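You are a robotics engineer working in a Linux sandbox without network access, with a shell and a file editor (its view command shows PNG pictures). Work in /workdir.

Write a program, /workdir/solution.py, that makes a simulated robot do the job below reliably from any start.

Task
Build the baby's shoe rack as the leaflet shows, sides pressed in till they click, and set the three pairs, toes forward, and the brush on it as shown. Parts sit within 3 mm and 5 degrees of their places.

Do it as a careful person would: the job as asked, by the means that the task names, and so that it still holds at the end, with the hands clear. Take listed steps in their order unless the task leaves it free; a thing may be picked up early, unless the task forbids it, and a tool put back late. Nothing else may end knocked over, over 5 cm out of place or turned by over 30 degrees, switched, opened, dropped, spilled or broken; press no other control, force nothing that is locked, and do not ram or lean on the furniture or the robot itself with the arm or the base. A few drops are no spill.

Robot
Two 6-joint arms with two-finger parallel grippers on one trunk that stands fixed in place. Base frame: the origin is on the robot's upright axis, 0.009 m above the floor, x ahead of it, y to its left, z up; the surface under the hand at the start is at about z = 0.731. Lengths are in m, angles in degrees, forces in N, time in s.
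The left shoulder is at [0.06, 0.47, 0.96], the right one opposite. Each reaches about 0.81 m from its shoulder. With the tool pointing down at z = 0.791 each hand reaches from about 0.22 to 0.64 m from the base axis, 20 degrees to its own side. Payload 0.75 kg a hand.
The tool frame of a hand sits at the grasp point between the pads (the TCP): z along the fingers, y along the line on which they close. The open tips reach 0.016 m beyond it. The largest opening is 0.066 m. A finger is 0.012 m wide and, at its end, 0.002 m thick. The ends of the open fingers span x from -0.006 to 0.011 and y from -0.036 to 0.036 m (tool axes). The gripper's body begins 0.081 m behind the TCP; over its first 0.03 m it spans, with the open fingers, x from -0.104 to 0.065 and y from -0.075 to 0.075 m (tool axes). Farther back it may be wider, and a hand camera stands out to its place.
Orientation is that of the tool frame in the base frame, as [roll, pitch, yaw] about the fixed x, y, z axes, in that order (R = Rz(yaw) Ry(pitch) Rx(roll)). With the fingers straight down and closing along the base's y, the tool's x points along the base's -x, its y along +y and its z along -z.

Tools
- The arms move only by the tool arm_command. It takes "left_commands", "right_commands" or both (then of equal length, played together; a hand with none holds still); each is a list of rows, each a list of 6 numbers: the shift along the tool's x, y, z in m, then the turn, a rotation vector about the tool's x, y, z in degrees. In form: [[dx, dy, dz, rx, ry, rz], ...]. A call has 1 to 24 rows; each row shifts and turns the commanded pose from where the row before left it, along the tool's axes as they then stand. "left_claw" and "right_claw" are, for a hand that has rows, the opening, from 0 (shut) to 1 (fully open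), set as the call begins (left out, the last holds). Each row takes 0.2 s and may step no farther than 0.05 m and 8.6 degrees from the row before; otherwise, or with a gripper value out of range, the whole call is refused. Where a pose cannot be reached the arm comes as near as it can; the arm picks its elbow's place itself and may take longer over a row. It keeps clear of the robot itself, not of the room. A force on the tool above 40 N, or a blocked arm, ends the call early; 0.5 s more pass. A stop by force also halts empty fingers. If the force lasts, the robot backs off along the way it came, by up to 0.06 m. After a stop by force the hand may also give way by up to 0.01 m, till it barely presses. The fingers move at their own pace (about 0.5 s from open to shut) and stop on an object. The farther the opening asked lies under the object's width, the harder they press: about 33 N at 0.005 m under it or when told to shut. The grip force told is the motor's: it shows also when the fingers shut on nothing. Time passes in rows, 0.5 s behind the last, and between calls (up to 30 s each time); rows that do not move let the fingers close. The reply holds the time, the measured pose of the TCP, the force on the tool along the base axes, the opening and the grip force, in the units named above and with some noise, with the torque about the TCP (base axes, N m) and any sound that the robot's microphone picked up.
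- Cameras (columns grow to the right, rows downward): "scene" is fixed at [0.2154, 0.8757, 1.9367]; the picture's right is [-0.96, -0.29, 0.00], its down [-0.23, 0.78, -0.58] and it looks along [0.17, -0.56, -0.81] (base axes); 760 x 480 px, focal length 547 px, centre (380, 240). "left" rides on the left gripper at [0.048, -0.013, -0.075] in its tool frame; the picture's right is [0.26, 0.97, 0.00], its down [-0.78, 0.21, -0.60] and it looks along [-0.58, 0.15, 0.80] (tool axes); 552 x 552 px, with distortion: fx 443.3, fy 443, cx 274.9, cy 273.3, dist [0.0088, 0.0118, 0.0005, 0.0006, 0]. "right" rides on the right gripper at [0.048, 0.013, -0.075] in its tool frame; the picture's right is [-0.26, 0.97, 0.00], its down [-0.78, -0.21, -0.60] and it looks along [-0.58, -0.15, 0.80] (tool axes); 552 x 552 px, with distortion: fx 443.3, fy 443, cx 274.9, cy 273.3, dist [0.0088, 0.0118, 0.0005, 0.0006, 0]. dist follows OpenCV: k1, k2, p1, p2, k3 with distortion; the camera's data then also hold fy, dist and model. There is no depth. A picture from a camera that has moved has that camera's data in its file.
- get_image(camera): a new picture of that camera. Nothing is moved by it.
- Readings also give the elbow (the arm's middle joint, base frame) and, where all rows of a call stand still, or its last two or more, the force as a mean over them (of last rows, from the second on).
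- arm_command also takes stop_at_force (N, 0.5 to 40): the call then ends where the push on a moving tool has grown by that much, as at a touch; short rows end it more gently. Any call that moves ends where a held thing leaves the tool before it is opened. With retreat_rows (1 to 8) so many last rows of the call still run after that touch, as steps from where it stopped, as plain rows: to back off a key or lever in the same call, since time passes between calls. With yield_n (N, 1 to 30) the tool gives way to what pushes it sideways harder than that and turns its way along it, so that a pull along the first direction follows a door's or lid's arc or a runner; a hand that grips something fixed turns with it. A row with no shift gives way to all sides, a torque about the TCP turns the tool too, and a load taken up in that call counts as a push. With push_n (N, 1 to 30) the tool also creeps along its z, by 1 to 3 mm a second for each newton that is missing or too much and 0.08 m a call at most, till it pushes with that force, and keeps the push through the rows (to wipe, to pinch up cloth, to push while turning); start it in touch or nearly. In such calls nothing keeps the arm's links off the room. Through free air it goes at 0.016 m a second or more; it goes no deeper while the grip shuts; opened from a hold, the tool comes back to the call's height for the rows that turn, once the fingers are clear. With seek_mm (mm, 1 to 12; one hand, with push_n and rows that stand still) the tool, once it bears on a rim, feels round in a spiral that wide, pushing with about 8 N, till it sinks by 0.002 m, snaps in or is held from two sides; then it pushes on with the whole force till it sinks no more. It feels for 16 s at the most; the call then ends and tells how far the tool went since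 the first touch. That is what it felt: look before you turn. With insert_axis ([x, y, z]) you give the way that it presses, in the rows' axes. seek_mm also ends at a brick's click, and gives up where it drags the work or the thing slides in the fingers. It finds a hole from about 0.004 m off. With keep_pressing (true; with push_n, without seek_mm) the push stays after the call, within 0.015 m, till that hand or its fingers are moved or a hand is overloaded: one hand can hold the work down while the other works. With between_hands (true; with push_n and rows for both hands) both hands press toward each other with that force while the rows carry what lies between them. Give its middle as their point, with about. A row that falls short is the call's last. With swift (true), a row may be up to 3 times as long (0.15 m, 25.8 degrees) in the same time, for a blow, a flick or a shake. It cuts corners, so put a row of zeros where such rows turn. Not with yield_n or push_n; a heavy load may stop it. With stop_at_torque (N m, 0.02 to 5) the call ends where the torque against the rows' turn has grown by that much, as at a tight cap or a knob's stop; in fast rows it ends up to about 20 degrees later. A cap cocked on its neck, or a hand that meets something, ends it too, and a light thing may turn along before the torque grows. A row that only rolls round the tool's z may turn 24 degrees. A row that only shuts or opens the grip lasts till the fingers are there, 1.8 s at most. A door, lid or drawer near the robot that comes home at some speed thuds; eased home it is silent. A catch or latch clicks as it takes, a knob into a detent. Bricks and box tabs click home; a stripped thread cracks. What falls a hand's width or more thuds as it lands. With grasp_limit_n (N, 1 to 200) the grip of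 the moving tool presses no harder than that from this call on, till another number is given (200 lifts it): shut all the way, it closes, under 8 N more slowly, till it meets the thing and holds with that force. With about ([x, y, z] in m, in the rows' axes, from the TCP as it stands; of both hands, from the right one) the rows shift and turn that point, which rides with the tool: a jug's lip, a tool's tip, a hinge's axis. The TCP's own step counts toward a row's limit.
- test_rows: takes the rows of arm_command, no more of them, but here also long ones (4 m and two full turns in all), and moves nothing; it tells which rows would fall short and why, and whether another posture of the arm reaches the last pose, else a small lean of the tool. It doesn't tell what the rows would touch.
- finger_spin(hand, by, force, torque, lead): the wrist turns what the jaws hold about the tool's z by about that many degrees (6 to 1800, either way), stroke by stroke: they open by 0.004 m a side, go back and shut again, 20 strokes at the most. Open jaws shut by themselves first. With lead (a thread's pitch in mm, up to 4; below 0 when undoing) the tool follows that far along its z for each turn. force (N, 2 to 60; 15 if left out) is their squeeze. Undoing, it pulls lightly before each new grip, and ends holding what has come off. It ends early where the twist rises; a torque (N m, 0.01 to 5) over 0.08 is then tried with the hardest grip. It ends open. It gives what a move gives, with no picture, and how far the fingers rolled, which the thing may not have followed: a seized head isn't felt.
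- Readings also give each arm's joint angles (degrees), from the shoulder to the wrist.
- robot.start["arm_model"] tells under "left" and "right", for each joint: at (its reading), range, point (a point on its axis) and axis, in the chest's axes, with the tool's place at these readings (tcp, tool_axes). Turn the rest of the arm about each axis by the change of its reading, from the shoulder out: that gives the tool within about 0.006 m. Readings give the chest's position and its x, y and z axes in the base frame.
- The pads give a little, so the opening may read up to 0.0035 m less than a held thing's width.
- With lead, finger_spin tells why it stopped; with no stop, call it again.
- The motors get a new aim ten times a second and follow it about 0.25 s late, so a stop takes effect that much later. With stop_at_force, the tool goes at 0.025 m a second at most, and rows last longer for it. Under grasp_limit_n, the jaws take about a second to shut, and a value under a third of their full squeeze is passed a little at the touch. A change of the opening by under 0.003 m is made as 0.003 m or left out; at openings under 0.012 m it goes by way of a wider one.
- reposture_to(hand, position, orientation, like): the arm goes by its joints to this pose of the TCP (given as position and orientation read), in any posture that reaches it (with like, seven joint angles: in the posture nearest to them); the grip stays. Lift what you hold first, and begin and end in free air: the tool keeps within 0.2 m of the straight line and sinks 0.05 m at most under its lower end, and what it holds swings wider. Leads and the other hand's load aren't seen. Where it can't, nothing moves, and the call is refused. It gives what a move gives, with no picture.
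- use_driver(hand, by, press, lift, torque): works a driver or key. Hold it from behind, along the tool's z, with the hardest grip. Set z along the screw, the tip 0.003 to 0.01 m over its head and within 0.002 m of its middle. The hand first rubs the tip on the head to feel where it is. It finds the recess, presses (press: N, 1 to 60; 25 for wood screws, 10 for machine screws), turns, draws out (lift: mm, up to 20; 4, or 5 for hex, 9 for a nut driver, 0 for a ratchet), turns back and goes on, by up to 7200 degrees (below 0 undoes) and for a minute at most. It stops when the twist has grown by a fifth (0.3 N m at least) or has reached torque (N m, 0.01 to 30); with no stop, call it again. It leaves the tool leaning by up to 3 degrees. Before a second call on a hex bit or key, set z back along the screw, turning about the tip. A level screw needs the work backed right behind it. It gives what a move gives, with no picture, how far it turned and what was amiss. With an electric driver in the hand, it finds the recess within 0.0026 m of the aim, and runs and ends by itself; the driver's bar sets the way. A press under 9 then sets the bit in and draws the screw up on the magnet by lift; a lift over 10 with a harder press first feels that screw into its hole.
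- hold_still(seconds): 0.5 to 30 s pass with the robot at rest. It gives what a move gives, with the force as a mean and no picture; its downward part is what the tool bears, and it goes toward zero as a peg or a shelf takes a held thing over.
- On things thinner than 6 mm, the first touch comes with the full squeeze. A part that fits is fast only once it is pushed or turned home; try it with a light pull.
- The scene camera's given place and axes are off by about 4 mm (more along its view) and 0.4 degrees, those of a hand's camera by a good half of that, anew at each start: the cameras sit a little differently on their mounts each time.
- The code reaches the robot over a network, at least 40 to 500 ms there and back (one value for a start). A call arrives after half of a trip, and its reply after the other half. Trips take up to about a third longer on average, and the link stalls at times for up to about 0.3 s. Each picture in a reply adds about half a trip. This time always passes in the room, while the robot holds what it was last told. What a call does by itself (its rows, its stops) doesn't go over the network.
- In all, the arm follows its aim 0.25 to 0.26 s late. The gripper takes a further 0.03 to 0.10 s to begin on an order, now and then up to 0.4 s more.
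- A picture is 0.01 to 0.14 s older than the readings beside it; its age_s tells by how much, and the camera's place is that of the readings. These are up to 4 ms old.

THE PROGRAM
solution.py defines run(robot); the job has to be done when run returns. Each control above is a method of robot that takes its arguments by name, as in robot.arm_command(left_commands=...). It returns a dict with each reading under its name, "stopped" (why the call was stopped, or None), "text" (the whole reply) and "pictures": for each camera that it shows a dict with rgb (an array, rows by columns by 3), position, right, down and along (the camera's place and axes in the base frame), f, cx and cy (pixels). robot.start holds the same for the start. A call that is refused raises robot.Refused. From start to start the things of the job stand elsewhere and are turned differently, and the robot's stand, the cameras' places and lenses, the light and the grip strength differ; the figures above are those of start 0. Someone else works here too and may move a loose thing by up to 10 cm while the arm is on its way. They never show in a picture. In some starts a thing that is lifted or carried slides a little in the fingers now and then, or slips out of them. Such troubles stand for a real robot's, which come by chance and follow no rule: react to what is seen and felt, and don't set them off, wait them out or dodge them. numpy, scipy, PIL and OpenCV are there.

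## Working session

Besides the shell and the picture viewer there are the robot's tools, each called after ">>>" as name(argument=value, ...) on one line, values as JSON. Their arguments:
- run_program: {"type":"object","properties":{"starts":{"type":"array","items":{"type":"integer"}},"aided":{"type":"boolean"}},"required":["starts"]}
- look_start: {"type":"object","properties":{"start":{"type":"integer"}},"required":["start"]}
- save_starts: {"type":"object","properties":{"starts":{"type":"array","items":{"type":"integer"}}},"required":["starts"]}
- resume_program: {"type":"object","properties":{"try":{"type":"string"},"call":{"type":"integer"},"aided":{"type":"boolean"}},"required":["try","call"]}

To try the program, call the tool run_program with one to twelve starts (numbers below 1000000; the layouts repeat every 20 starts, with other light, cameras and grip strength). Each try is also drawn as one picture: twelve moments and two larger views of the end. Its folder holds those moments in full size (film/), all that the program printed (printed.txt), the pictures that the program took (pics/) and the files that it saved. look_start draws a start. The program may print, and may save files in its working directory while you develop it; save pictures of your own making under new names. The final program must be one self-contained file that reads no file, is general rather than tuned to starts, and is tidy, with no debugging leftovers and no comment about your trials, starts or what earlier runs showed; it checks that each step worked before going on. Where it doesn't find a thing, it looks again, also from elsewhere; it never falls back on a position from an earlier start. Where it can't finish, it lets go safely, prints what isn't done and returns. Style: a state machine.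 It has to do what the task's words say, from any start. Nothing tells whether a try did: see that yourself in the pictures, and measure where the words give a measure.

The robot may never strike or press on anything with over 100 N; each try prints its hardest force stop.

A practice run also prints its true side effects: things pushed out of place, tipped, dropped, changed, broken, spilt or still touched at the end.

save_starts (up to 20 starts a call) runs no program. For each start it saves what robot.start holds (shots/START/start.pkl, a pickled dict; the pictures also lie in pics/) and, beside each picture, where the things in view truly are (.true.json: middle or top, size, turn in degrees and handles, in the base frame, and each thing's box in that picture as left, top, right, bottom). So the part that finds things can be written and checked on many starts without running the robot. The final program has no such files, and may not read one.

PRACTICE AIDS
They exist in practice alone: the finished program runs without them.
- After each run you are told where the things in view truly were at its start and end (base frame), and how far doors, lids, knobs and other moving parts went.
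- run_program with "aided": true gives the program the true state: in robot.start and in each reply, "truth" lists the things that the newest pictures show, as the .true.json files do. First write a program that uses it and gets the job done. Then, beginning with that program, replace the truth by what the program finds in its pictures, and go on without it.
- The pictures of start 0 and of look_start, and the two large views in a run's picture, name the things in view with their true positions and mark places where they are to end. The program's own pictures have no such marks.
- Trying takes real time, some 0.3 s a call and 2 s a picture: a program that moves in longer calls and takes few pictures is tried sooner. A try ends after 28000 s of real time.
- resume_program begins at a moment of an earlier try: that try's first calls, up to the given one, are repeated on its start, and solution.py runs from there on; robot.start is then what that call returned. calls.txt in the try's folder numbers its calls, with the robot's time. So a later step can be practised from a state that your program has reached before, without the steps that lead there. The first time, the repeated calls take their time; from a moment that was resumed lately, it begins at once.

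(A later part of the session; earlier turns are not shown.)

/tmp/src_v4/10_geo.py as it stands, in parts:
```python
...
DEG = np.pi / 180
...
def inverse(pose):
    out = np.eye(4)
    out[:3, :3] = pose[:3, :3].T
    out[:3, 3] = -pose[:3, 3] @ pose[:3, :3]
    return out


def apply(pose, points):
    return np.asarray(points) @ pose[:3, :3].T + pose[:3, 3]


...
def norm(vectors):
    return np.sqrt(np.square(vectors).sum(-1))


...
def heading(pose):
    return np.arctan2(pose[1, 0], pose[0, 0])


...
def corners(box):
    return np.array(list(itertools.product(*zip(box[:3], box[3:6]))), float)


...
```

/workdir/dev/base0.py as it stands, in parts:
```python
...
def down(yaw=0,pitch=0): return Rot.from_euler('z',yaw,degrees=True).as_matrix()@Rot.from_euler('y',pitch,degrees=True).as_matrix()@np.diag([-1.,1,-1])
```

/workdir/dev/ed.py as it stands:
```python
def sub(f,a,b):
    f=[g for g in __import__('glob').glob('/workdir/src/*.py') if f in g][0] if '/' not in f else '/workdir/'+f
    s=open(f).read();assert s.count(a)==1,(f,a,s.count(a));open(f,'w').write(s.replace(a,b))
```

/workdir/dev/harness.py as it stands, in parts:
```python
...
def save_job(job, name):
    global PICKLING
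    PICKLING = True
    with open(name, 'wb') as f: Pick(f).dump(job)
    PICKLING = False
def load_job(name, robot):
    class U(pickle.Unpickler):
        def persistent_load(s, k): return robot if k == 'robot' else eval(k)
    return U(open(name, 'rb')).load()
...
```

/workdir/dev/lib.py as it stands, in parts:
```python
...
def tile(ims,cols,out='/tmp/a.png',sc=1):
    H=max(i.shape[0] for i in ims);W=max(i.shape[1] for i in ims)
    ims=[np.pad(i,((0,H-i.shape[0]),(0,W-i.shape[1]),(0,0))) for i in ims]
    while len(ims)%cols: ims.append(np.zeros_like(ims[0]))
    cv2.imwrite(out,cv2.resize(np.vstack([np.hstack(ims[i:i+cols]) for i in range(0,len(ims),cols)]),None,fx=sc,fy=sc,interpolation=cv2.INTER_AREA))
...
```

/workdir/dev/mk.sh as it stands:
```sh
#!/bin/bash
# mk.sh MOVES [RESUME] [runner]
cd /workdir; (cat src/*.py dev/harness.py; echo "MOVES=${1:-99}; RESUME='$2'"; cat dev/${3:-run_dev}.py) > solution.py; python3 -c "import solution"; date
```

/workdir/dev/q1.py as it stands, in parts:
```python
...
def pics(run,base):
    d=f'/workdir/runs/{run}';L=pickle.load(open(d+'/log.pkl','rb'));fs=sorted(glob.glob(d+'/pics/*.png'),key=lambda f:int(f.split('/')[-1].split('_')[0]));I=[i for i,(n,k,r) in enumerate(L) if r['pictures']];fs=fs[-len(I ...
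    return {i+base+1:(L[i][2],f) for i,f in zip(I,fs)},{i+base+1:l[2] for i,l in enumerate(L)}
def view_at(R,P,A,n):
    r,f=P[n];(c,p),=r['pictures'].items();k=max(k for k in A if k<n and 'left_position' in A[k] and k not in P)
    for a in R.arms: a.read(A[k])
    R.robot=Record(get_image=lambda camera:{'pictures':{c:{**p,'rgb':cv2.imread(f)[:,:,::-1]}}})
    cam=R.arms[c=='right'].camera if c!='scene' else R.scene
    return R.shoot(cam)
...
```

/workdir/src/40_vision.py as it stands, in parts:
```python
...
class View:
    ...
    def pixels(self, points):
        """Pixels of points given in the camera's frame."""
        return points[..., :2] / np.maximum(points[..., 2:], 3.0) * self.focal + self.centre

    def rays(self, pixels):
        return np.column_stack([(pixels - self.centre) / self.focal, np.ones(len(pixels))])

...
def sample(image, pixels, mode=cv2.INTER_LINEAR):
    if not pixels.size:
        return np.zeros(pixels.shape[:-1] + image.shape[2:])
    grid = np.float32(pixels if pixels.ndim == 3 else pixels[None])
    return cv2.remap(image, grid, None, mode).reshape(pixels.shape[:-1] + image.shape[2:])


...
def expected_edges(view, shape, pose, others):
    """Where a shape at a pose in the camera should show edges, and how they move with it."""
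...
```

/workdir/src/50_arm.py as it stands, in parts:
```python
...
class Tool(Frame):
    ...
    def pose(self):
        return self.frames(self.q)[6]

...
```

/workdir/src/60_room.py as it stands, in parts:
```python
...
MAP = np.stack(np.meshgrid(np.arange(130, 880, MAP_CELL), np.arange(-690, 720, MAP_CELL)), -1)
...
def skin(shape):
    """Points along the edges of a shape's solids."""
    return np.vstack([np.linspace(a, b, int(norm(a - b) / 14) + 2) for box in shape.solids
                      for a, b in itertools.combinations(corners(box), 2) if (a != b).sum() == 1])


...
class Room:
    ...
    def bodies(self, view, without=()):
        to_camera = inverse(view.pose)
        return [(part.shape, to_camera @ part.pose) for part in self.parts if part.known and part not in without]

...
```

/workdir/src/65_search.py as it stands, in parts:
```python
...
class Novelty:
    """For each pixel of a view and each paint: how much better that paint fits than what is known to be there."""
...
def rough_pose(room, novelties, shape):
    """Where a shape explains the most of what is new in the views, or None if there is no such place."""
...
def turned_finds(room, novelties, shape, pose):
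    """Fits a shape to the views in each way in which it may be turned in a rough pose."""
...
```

```bash
cd /workdir/dev && python3 - <<'E'
from ed import sub
sub('60_room','(points[:, :2] - MAP[0, 0])','(points[..., :2] - MAP[0, 0])')
sub('65_search','''        down = rays @ view.pose[:3, :3].T
        floor = view.pose[2, 3] / np.maximum(-down[:, 2], 0.01)''','''        down = rays.reshape(*size, 3) @ view.pose[:3, :3].T
        floor = view.pose[2, 3] / np.maximum(-down[..., 2], 0.01)''')
sub('65_search','floor[:, None] * down).reshape(size) > 6','floor[..., None] * down) > 6')
sub('65_search','floor.reshape(size))','floor)')
E
cat > s3.py <<'E'
from q1 import *
# builds search cases from failed runs
os.makedirs('/tmp/cases',exist_ok=True)
for run,i,a,b in (('025_start115',18,924,940),('023_start100',19,927,946),('023_start103',3,104,124),('025_start112',10,441,459),('025_start114',19,1124,1143),('023_start104',9,321,332)):
    P,A=pics(run,0);f=[f for f in sorted(glob.glob(f'/workdir/runs/{run}/job*.pkl')) if int(f[-8:-4])<b][-1];job=load_job(f,None);R=job.room;R.parts[i].known=False
    job.views=[view_at(R,P,A,n) for n in P if a<=n<=b][-8:];job.lost=i;R.robot=None
    job.truth=[x for n in P if a<=n<=b for x in P[n][0]['truth'] if R.parts[i].shape.name in x['name'].split()[-1]];save_job(job,f'/tmp/cases/{run[-3:]}.pkl')
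E
cat > s4.py <<'E'
from lib import *
import lib;lib.note=lambda *a:None
ims=[]
for f in [f for a in sys.argv[2:] for f in sorted(glob.glob(a))]:
    job=load_job(f,None);R=job.room;S=R.parts[job.lost].shape;t=time.time()
    N=[Novelty(R,v) for v in job.views];t1=time.time();pose=rough_pose(R,N,S);t2=time.time()
    if pose is None: print(f,'none');continue
    F=sorted(turned_finds(R,N,S,pose),key=lambda f:-f.quality-f.rating/4);c=lambda f:apply(inverse(R.base.pose)@f.pose,corners(S.bounds).mean(0))
    tr=min(job.truth,key=lambda x:norm(np.array(x['centre'])*1e3-c(F[0])),default={});print(f[-12:-4],S.name,'true',tr.get('centre'),tr.get('yaw'),tr.get('tilt'),'t',round(t1-t),round(t2-t1),round(time.time()-t2))
    for x in F[:int(sys.argv[1])]: print('    ',c(x).round(),round(heading(inverse(R.base.pose)@x.pose)/DEG),round(np.degrees(np.arccos(x.pose[2,2]))),'ok' if x.shape is S else 'other','r %.2f q %.2f s %.2f'%(x.rating,x.quality,x.share))
    mid=apply(F[0].pose,corners(S.bounds).mean(0))
    for v in sorted(job.views,key=lambda v:-sample(v.clear,v.pixels(apply(inverse(v.pose)@F[0].pose,skin(S))),0).mean()**2/norm(v.pose[:3,3]-mid))[:2]:
        e=expected_edges(v,F[0].shape,inverse(v.pose)@F[0].pose,R.bodies(v));px=v.pixels(apply(inverse(v.pose)@F[0].pose,skin(S))).clip(0,552);w=np.ptp(px,axis=0).max()+30;o=(px.max(0)+px.min(0))/2-w/2;k=300/w
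        im=cv2.warpAffine(v.rgb[:,:,::-1],np.c_[np.eye(2)*k,-o*k],(300,300))
        for p in e.pixel: cv2.circle(im,tuple(np.int32((p-o)*k+.5).tolist()),1,(255,0,0),-1)
        ims.append(im)
tile(ims,6)
E
python3 s3.py; python3 s4.py 2 '/tmp/cases/1*.pkl'
```

```text
Traceback (most recent call last):
  File "/workdir/dev/s4.py", line 6, in <module>
    N=[Novelty(R,v) for v in job.views];t1=time.time();pose=rough_pose(R,N,S);t2=time.time()
       ~~~~~~~^^^^^
  File "/workdir/src/65_search.py", line 36, in __init__
    on_table = room.inland(view.pose[:3, 3] + floor[..., None] * down) > 6
               ~~~~~~~~~~~^^^^^^^^^^^^^^^^^^^^^^^^^^^^^^^^^^^^^^^^^^^^
  File "/workdir/src/60_room.py", line 248, in inland
    return sample(self.table, (points[..., :2] - MAP[0, 0]) / MAP_CELL)
                  ^^^^^^^^^^
AttributeError: 'Room' object has no attribute 'table'
```

View /tmp/a.png

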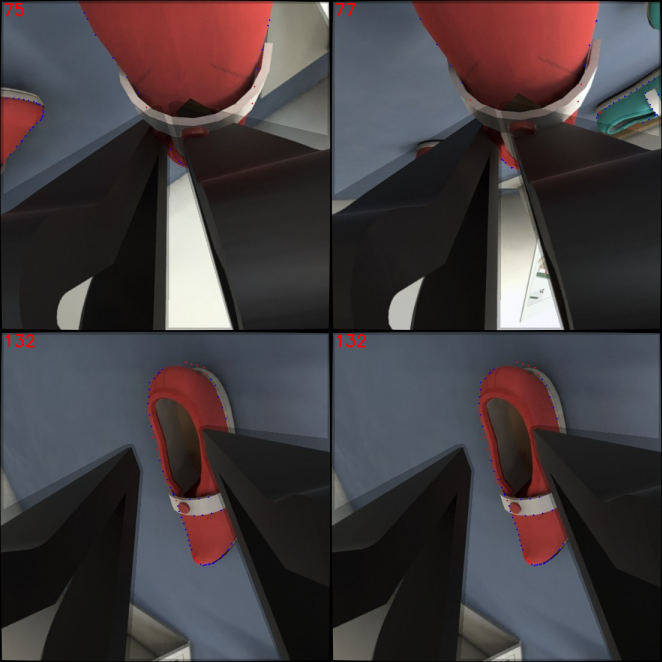

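```bash
cd /workdir/dev && sed -i 's/job=load_job(f,None);R=job.room;S=/job=load_job(f,None);upgrade(job);R=job.room;S=/' s4.py && python3 s4.py 2 '/tmp/cases/1*.pkl' && cp /tmp/a.png /tmp/b.png
```

```text
ases/100 brush true [0.461, -0.343, 0.744] -28.0 180 t 1 1 0
     [ 465. -339.  746.] -31 173 ok r 1.84 q 0.44 s 0.76
     [ 462. -340.  745.] -27 160 ok r 1.90 q 0.20 s 0.39
ases/103 side true None None None t 1 1 1
     [400.  24. 811.] 100 0 ok r 1.69 q 0.72 s 0.98
     [401.  26. 796.] -78 174 ok r 0.91 q 0.12 s 0.40
ases/104 slat true [0.514, 0.408, 0.748] -97.0 90 t 1 0 0
     [512. 412. 747.] -96 91 ok r 3.14 q 0.61 s 0.95
     [512. 412. 747.] -96 91 ok r 3.04 q 0.60 s 0.94
ases/112 slat true [0.389, 0.068, 0.815] -88.0 26 t 1 1 0
     [392.  60. 814.] 94 160 ok r 1.33 q 0.32 s 0.57
     [388.  71. 811.] 95 162 ok r 1.33 q 0.32 s 0.58
ases/114 brush true [0.548, -0.058, 0.743] -73.0 90 t 1 1 0
     [547. -57. 742.] -68 85 ok r 3.51 q 0.43 s 0.90
     [547. -58. 744.] -57 85 ok r 2.74 q 0.41 s 0.92
ases/115 shoe true [0.415, 0.075, 0.854] -73.0 0 t 1 1 1
     [411.  77. 853.] 108 1 ok r 0.99 q 0.48 s 0.88
     [413.  76. 853.] 107 36 ok r 1.16 q 0.44 s 0.73
```

View /tmp/b.png

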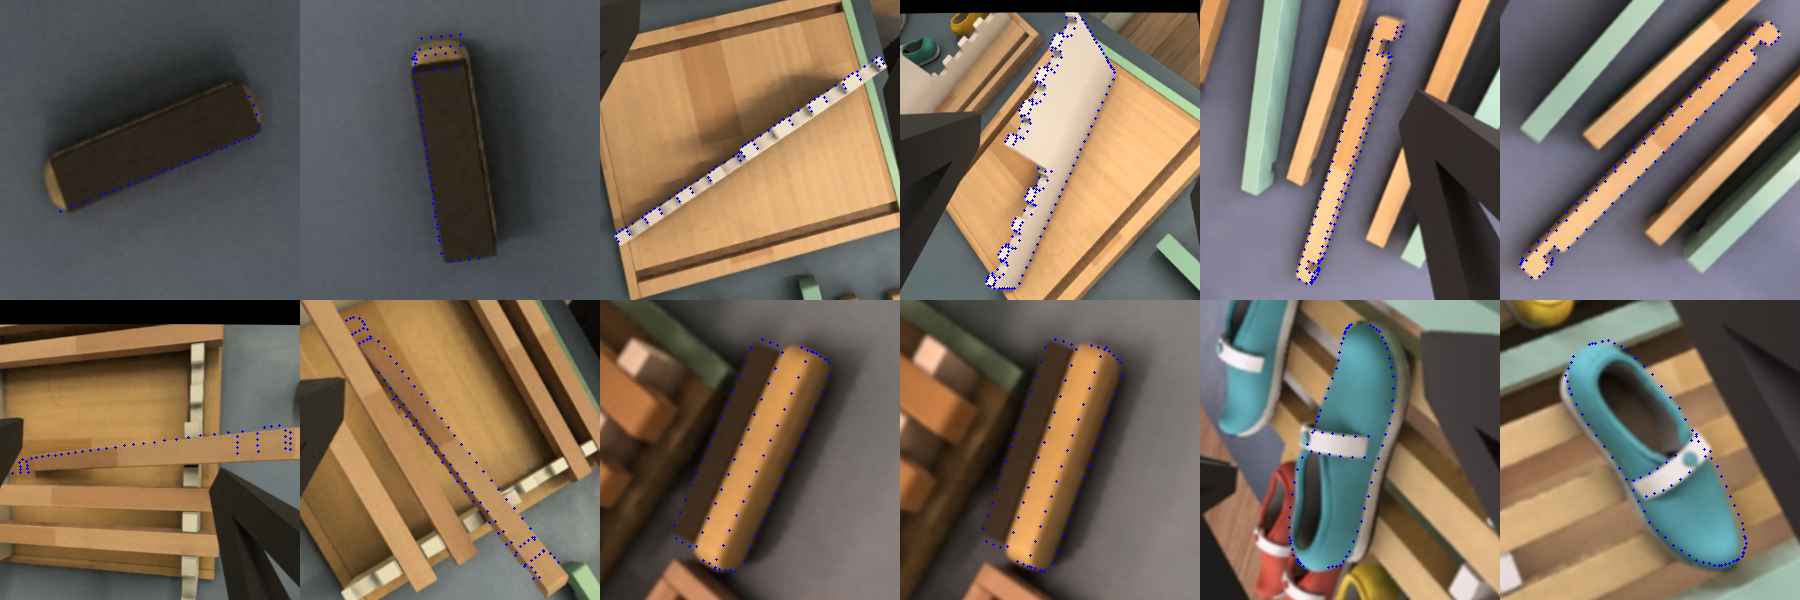

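```bash
cd /workdir/dev && ./mk.sh 99 025_start109/job0064.pkl run_drop && echo "DROPS=[(14,130,85,None),(13,120,90,None),(17,150,100,[400,-520]),(16,140,80,None),(15,170,100,None),(8,20,60,[420,370]),(12,60,70,[330,400]),(18,110,90,[420,-230]),(3,30,60,[450,70])]" >> ../solution.py
```

```text
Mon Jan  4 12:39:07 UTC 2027
```

>>> resume_program(try="025_start109", call=64, aided=true)

```text
start 109: the program ran to its end; ended at 312 s after 82 calls; force stops 0; side effects: wr shoe teal l on the floor; picture: runs/029_start109/film.png
truly, at the start (base frame, m): rack plinth middle [0.444, 0.054, 0.756], turned -105.0 degrees; rack slat middle [0.356, 0.367, 0.756], turned -103.0 degrees; rack slat middle [0.412, 0.36, 0.756], turned -96.0 degrees; rack slat middle [0.497, 0.36, 0.756], turned -96.0 degrees; heel rail middle [0.45, 0.354, 0.764], turned -99.0 degrees; rack slat middle [0.563, 0.344, 0.756], turned -103.0 degrees; rack slat middle [0.734, 0.32, 0.756], turned 71.0 degrees; rack slat middle [0.661, 0.345, 0.756], turned -99.0 degrees; heel rail middle [0.623, 0.366, 0.764], turned -99.0 degrees; pram shoe middle [0.585, -0.261, 0.762], turned -81.0 degrees; pram shoe middle [0.608, -0.436, 0.762], turned 8.0 degrees; pram shoe middle [0.48, -0.416, 0.762], turned 53.0 degrees; pram shoe middle [0.318, -0.333, 0.762], turned 159.0 degrees; pram shoe middle [0.41, -0.221, 0.762], turned 73.0 degrees; pram shoe middle [0.429, -0.303, 0.762], turned 78.0 degrees; small shoe brush middle [0.672, -0.055, 0.761], turned -22.0 degrees
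truly, at the end (base frame, m): rack plinth middle [0.444, 0.054, 0.756], turned -105.0 degrees; rack slat middle [0.356, 0.367, 0.756], turned -103.0 degrees; rack slat middle [0.412, 0.36, 0.756], turned -96.0 degrees; rack slat middle [0.497, 0.36, 0.756], turned -96.0 degrees; heel rail middle [0.45, 0.354, 0.764], turned -99.0 degrees; rack slat middle [0.563, 0.344, 0.756], turned -103.0 degrees; rack slat middle [0.734, 0.32, 0.756], turned 71.0 degrees; rack slat middle [0.661, 0.345, 0.756], turned -99.0 degrees; heel rail middle [0.623, 0.366, 0.764], turned -99.0 degrees; pram shoe middle [0.608, -0.436, 0.762], turned 8.0 degrees; pram shoe middle [0.539, -0.414, 0.762], turned 49.0 degrees; pram shoe middle [0.41, -0.221, 0.762], turned 73.0 degrees; pram shoe middle [0.284, -0.635, 0.022], turned 46.0 degrees; small shoe brush middle [0.672, -0.055, 0.761], turned -22.0 degrees; stepped side middle [0.453, -0.119, 0.8], turned -99.0 degrees; stepped side middle [0.446, -0.167, 0.8], turned -99.0 degrees
90 shoe [ 230. -407.  762.] tilt 1 0.88 1.39 true [0.229, -0.408, 0.762] 0 cpu 1
118 shoe [ 539. -414.  761.] tilt 0 0.87 1.59 true [0.539, -0.414, 0.762] 0 cpu 1
Traceback (most recent call last):
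  File "solution.py", line 2375, in run
    f = max(turned_finds(room, N, part.shape, pose), key=lambda f: f.quality + f.rating / 4); c = apply(f.pose, corners(part.shape.bounds).mean(0))
  File "solution.py", line 1326, in turned_finds
    start = pose @ middle @ turn(long_axis(shape), face * np.pi / 2) @ turn(2, flip * np.pi) @ inverse(middle)
            ~~~~~^~~~~~~~
ValueError: matmul: Input operand 0 does not have enough dimensions (has 0, gufunc core with signature (n?,k),(k,m?)->(n?,m?) requires 1)
```

```bash
cd /workdir; wc -l src/*.py; cat src/90_job.py
```

```text
   150 src/10_geo.py
   204 src/20_shapes.py
    84 src/30_filter.py
   250 src/40_vision.py
   205 src/50_arm.py
   324 src/60_room.py
   121 src/65_search.py
   219 src/70_motion.py
   303 src/75_plan.py
   173 src/80_skills.py
   245 src/90_job.py
  2278 total


# --------------------------------------------------------------------- job

WORK_AREA = (MAP[..., 0] > 195) & (MAP[..., 0] < 770) & (np.abs(MAP[..., 1] - 10) < 550)
SEATED = spread(0.7, 0.7, 2.5, 0.7, 1.5, 0.3)
MOST_MOVES, MOST_TROUBLES, MOST_SEARCHES = 70, 25, 6


class Job:
    """The state machine: each state is a method that returns the name of the next one."""

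    def __init__(self, robot):
        self.room = Room(robot)
        self.views, self.move, self.comeback = [], None, "start"
        self.moves = self.troubles = self.searches = 0

    def start(self):
        for arm in self.room.arms:
            arm.reposture(arm.rest)
        self.overview = self.room.shoot(self.room.scene)
        return "find_plinth"

    def find_plinth(self):
        room, views = self.room, []
        room.discover([self.overview], [room.plinth], sigma=LYING * [8, 8, 1, 1, 1, 3])
        while not room.plinth.known and len(views) < 12:
            sweep(room, views, norm(MAP - [420, 30]) < 150 + 30 * len(views), 1)
            room.discover(views[-1:], [room.plinth], sigma=spread(20, 20, 20, 4, 4, 5))
        if not room.plinth.known:
            raise Trouble("the plinth isn't to be seen")
        pose, doubt = room.plinth.pose, 30 if views else 15
        note("plinth", len(views), pose[:3, 3], heading(pose) / DEG)
        room.plinth.settle(None, shift(*pose[:2, 3]) @ turn(2, heading(pose)), np.zeros(6))
        room.base.blur(spread(doubt, doubt, 0, 0, 0, doubt / 8))
        return "calibrate"

    def calibrate(self):
        room = self.room
        self.views = [view for arm in room.arms for view in calibrate(arm)[2:]]
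        room.match(self.overview, room.plinth)
        self.overview.pose = room.scene.frame.pose
        room.discover_leaflet(self.overview)
        note("leaflet", room.leaflet.known, room.leaflet.pose[:3, 3])
        return "survey"

    def survey(self):
        """Looks for all that is missing: first round where it was last, then everywhere."""
        room, area = self.room, WORK_AREA
        if self.moves and self.searches % 3 < 2:
            area = np.any([norm(MAP - part.pose[:2, 3]) < 190 for part in room.missing()], 0) & (MAP[..., 0] > 185)
        views, self.views = sweep(room, self.views, area, 12), []
        if not room.plinth.known:
            room.discover(views, [room.plinth])
        if not room.holder.known:
            room.holder.shape = FULL_HOLDER
            room.discover(views, [room.holder])
            room.holder.shape = HOLDER
            for side, x in zip(room.pieces, (-HOLDER_X, HOLDER_X)) if room.holder.known else ():
                side.settle(room.holder, shift(x, 0, HOLDER_FLOOR), spread(0.4, 0.6, 0.5, 0.05, 1, 0.1))
        missing = [part for part in room.pieces if not part.known and (part.shape is not SIDE or room.holder.known)]
        for _, group in itertools.groupby(missing, lambda part: (part.shape.name, part.shape.paint)):
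            room.discover(views, list(group))
        if room.table is None:
            room.map_table(views)
        note("missing", [i for i, p in enumerate(room.parts) if not p.known])
        self.searches = self.searches + 1 if room.missing() else 0
        return "choose" if self.searches < MOST_SEARCHES else "unload"

    def choose(self):
        """Settles what is in doubt, then plans the next move."""
        room = self.room
        for part in [room.plinth] + room.pieces:
            if part.known and part.misses > 1 and not part.slot and not room.holder_of(part):
                part.known = inspect(room, part, np.inf)
        if room.missing():
            return "survey"
        filled = [part.slot for part in room.pieces]
        slots = next(filter(None, ([slot for slot in step if slot not in filled] for step in STEPS)), None)
        if not slots:
            return "review"
        self.move, self.moves = next(filter(None, moves_toward(room, slots)), None), self.moves + 1
        if not self.move or self.moves > MOST_MOVES:
            return "unload"
        self.move.goal = inverse(room.plinth.pose) @ self.move.leave.pose
        return "carry" if self.move.take.arm.held else "pick"

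    def pick(self):
        part, how = self.move.part, self.move.take
        if not inspect(self.room, part, 0.6, arms=[how.arm], most=2) and part.misses:
            part.misses += 1
            return "choose"
        part.failed_grasps.append(how.grasp)
        take(part, how)
        lift(how.arm)
        part.failed_grasps.clear()
        return "carry"

    def adapt(self):
        """Fits the end of the move to the way in which the part has come to lie in the fingers."""
        room, move = self.room, self.move
        goals = [room.plinth.pose @ goal for goal in (move.slot.entries if move.slot else [move.goal])
                 if goal[:3, 0] @ move.goal[:3, 0] > 0]
        leave = best_pair(takes_of(room, move.part), goals, room.obstacles([move.part]))[2]
        if leave:
            move.leave, move.goal = leave, inverse(room.plinth.pose) @ leave.pose

    def carry(self):
        room, move, arm = self.room, self.move, self.move.take.arm
        watch_load(arm, [arm.camera], 0.5)
        self.adapt()
        travel(arm, arm.joints(shift(z=APPROACH) @ room.plinth.pose @ move.goal @ inverse(move.part.local)))
        watch_load(arm, [arm.camera], 0.5)
        return "insert" if move.slot else "set_down"

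    def set_down(self):
        move, arm = self.move, self.move.take.arm
        put_down(arm, move.goal, 6, 6)
        let_go(arm, move.leave.gap)
        move.part.flatten(move.leave.pose[2, 3])
        return "check"

    def insert(self):
        room, move, part, arm = self.room, self.move, self.move.part, self.move.take.arm
        guided = part.shape in GUIDED
        arm.glide(shift(z=move.slot.depth + 14) @ room.plinth.pose @ move.goal @ inverse(part.local))
        room.observe(arm.camera)
        inspect(room, part, 0.5 if guided else 1.2, room.plinth, most=3)
        note("inspected", fmt(to_twist(arm.grasp.tool @ part.local)), part.scatter(room.plinth))
        if part.misses > 1 or room.plinth.misses > 1:
            raise Trouble(f"the {part.shape.name} isn't seen over its place")
        self.adapt()
        room.clicked = False
        put_down(arm, move.goal, move.slot.depth, 2.6 if guided else 1.4, 6 if part.shape is SIDE else 1)
        if part.shape is SIDE:
            press(arm)
        let_go(arm, move.leave.gap)
        if guided:
            part.settle(room.plinth, move.slot.nearest(move.goal), SEATED)
        else:
            part.flatten(move.goal[2, 3])
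        return "seat" if part.shape is SIDE and not room.clicked else "check"

    def seat(self):
        """Presses a side home that slid through the fingers before it clicked."""
        room, part = self.room, self.move.part
        inspect(room, part, 0.7)
        ways = stances(room, [part.pose], TOOTH_GRASPS, room.obstacles([part]))
        if not ways:
            raise Trouble("the side can't be pressed")
        how = ways[0]
        how.gap = how.grasp.width + 11
        take(part, how)
        how.arm.glide(shift(z=2) @ room.plinth.pose @ self.move.goal @ inverse(part.local), 3)
        press(how.arm)
        let_go(how.arm, how.gap)
        part.settle(room.plinth, self.move.goal, SEATED)
        return "check"

    def check(self):
        """Looks whether the part lies where it was left, and whether that is near enough to its slot."""
        room, part, slot = self.room, self.move.part, self.move.slot
        seen = [room.observe(arm.camera).fits[part] for arm in room.arms]
        if not any(fit and fit.good for fit in seen) or slot and part.scatter(room.plinth) > 0.9:
            part.known = inspect(room, part, 0.9, room.plinth) or not part.misses
        allowed = 2.7 if part.shape in GUIDED else min(1.9 + 0.2 * part.redos, 2.7)
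        if slot and part.shape is SIDE and room.clicked:
            part.known, allowed = True, np.inf
        if slot and part.known and slot.error(part.relative(room.plinth)[0]) < allowed:
            room.fill(slot, part)
        elif slot:
            part.redos += 1
        note("PLACED" if part.slot else "LEFT", part.shape.name, fmt(to_twist(inverse(self.move.goal) @ part.relative(room.plinth)[0])), part.scatter(room.plinth))
        return "choose"

    def review(self):
        """Looks over the finished rack for anything that was nudged since it was set down."""
        room = self.room
        free = [part for part in room.pieces if part.shape not in GUIDED]
        for part in free:
            part.blur(LYING * [1.5, 1.5, 1, 1, 1, 2])
        for part in free:
            if part.scatter(room.plinth) > 0.9:
                part.known = inspect(room, part, 0.9, room.plinth) or not part.misses
        for part in free:
            note("review", part.shape.name, part.known, part.slot.error(part.local), fmt(to_twist(inverse(part.slot.poses[0]) @ part.local)))
            if not part.known or part.slot.error(part.local) > min(2.3 + 0.2 * part.redos, 2.9):
                part.slot, part.redos = None, part.redos + 1
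        return "withdraw" if all(part.slot for part in free) else "choose"

    def recover(self):
        """Gets the hands into free air after a trouble, and notes a part that was lost."""
        for arm in self.room.arms:
            if arm.held:
                arm.grip(0)
                if not arm.holds():
                    arm.held.attach(None)
                    arm.held.misses, arm.held = 2, None
                    arm.grip(arm.gap + 6)
            if leeway_of(arm)(arm.target) < 15:
                rise(arm)
            if not arm.synced:
                arm.reposture(arm.target)
        return self.comeback

    def unload(self):
        """Sets down what a hand still holds when the job is given up."""
        for arm in self.room.arms:
            if arm.held:
                with contextlib.suppress(Trouble):
                    move = plan_parking(self.room, arm.held)
                    if move:
                        travel(arm, arm.joints(shift(z=APPROACH) @ move.leave.pose @ inverse(arm.held.local)))
                with contextlib.suppress(Trouble):
                    lower(arm, shift(z=-arm.held.pose[2, 3]) @ arm.held.pose, 1)
                let_go(arm, arm.gap + 8)
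        return "withdraw"

    def withdraw(self):
        for arm in self.room.arms:
            with contextlib.suppress(Trouble):
                travel(arm, arm.rest)
        return "report"

    def report(self):
        filled = [part.slot for part in self.room.pieces]
        left = [slot.shape.name for step in STEPS for slot in step if slot not in filled]
        print(f"Not done; not in place: {', '.join(left)}." if left else "The rack is built and filled.")

    def after_trouble(self, state):
        """The state to go on with when one has failed."""
        self.troubles += 1
        if state != "recover":
            self.comeback = state if state in ("start", "find_plinth", "calibrate") else "choose"
        return "withdraw" if state == "unload" else "recover" if self.troubles < MOST_TROUBLES else "unload"


def run(robot):
    job, state = Job(robot), "start"
    while state:
        try:
            state = getattr(job, state)()
        except Trouble as trouble:
            print(f"{state}: {trouble}")
            state = job.after_trouble(state)
```

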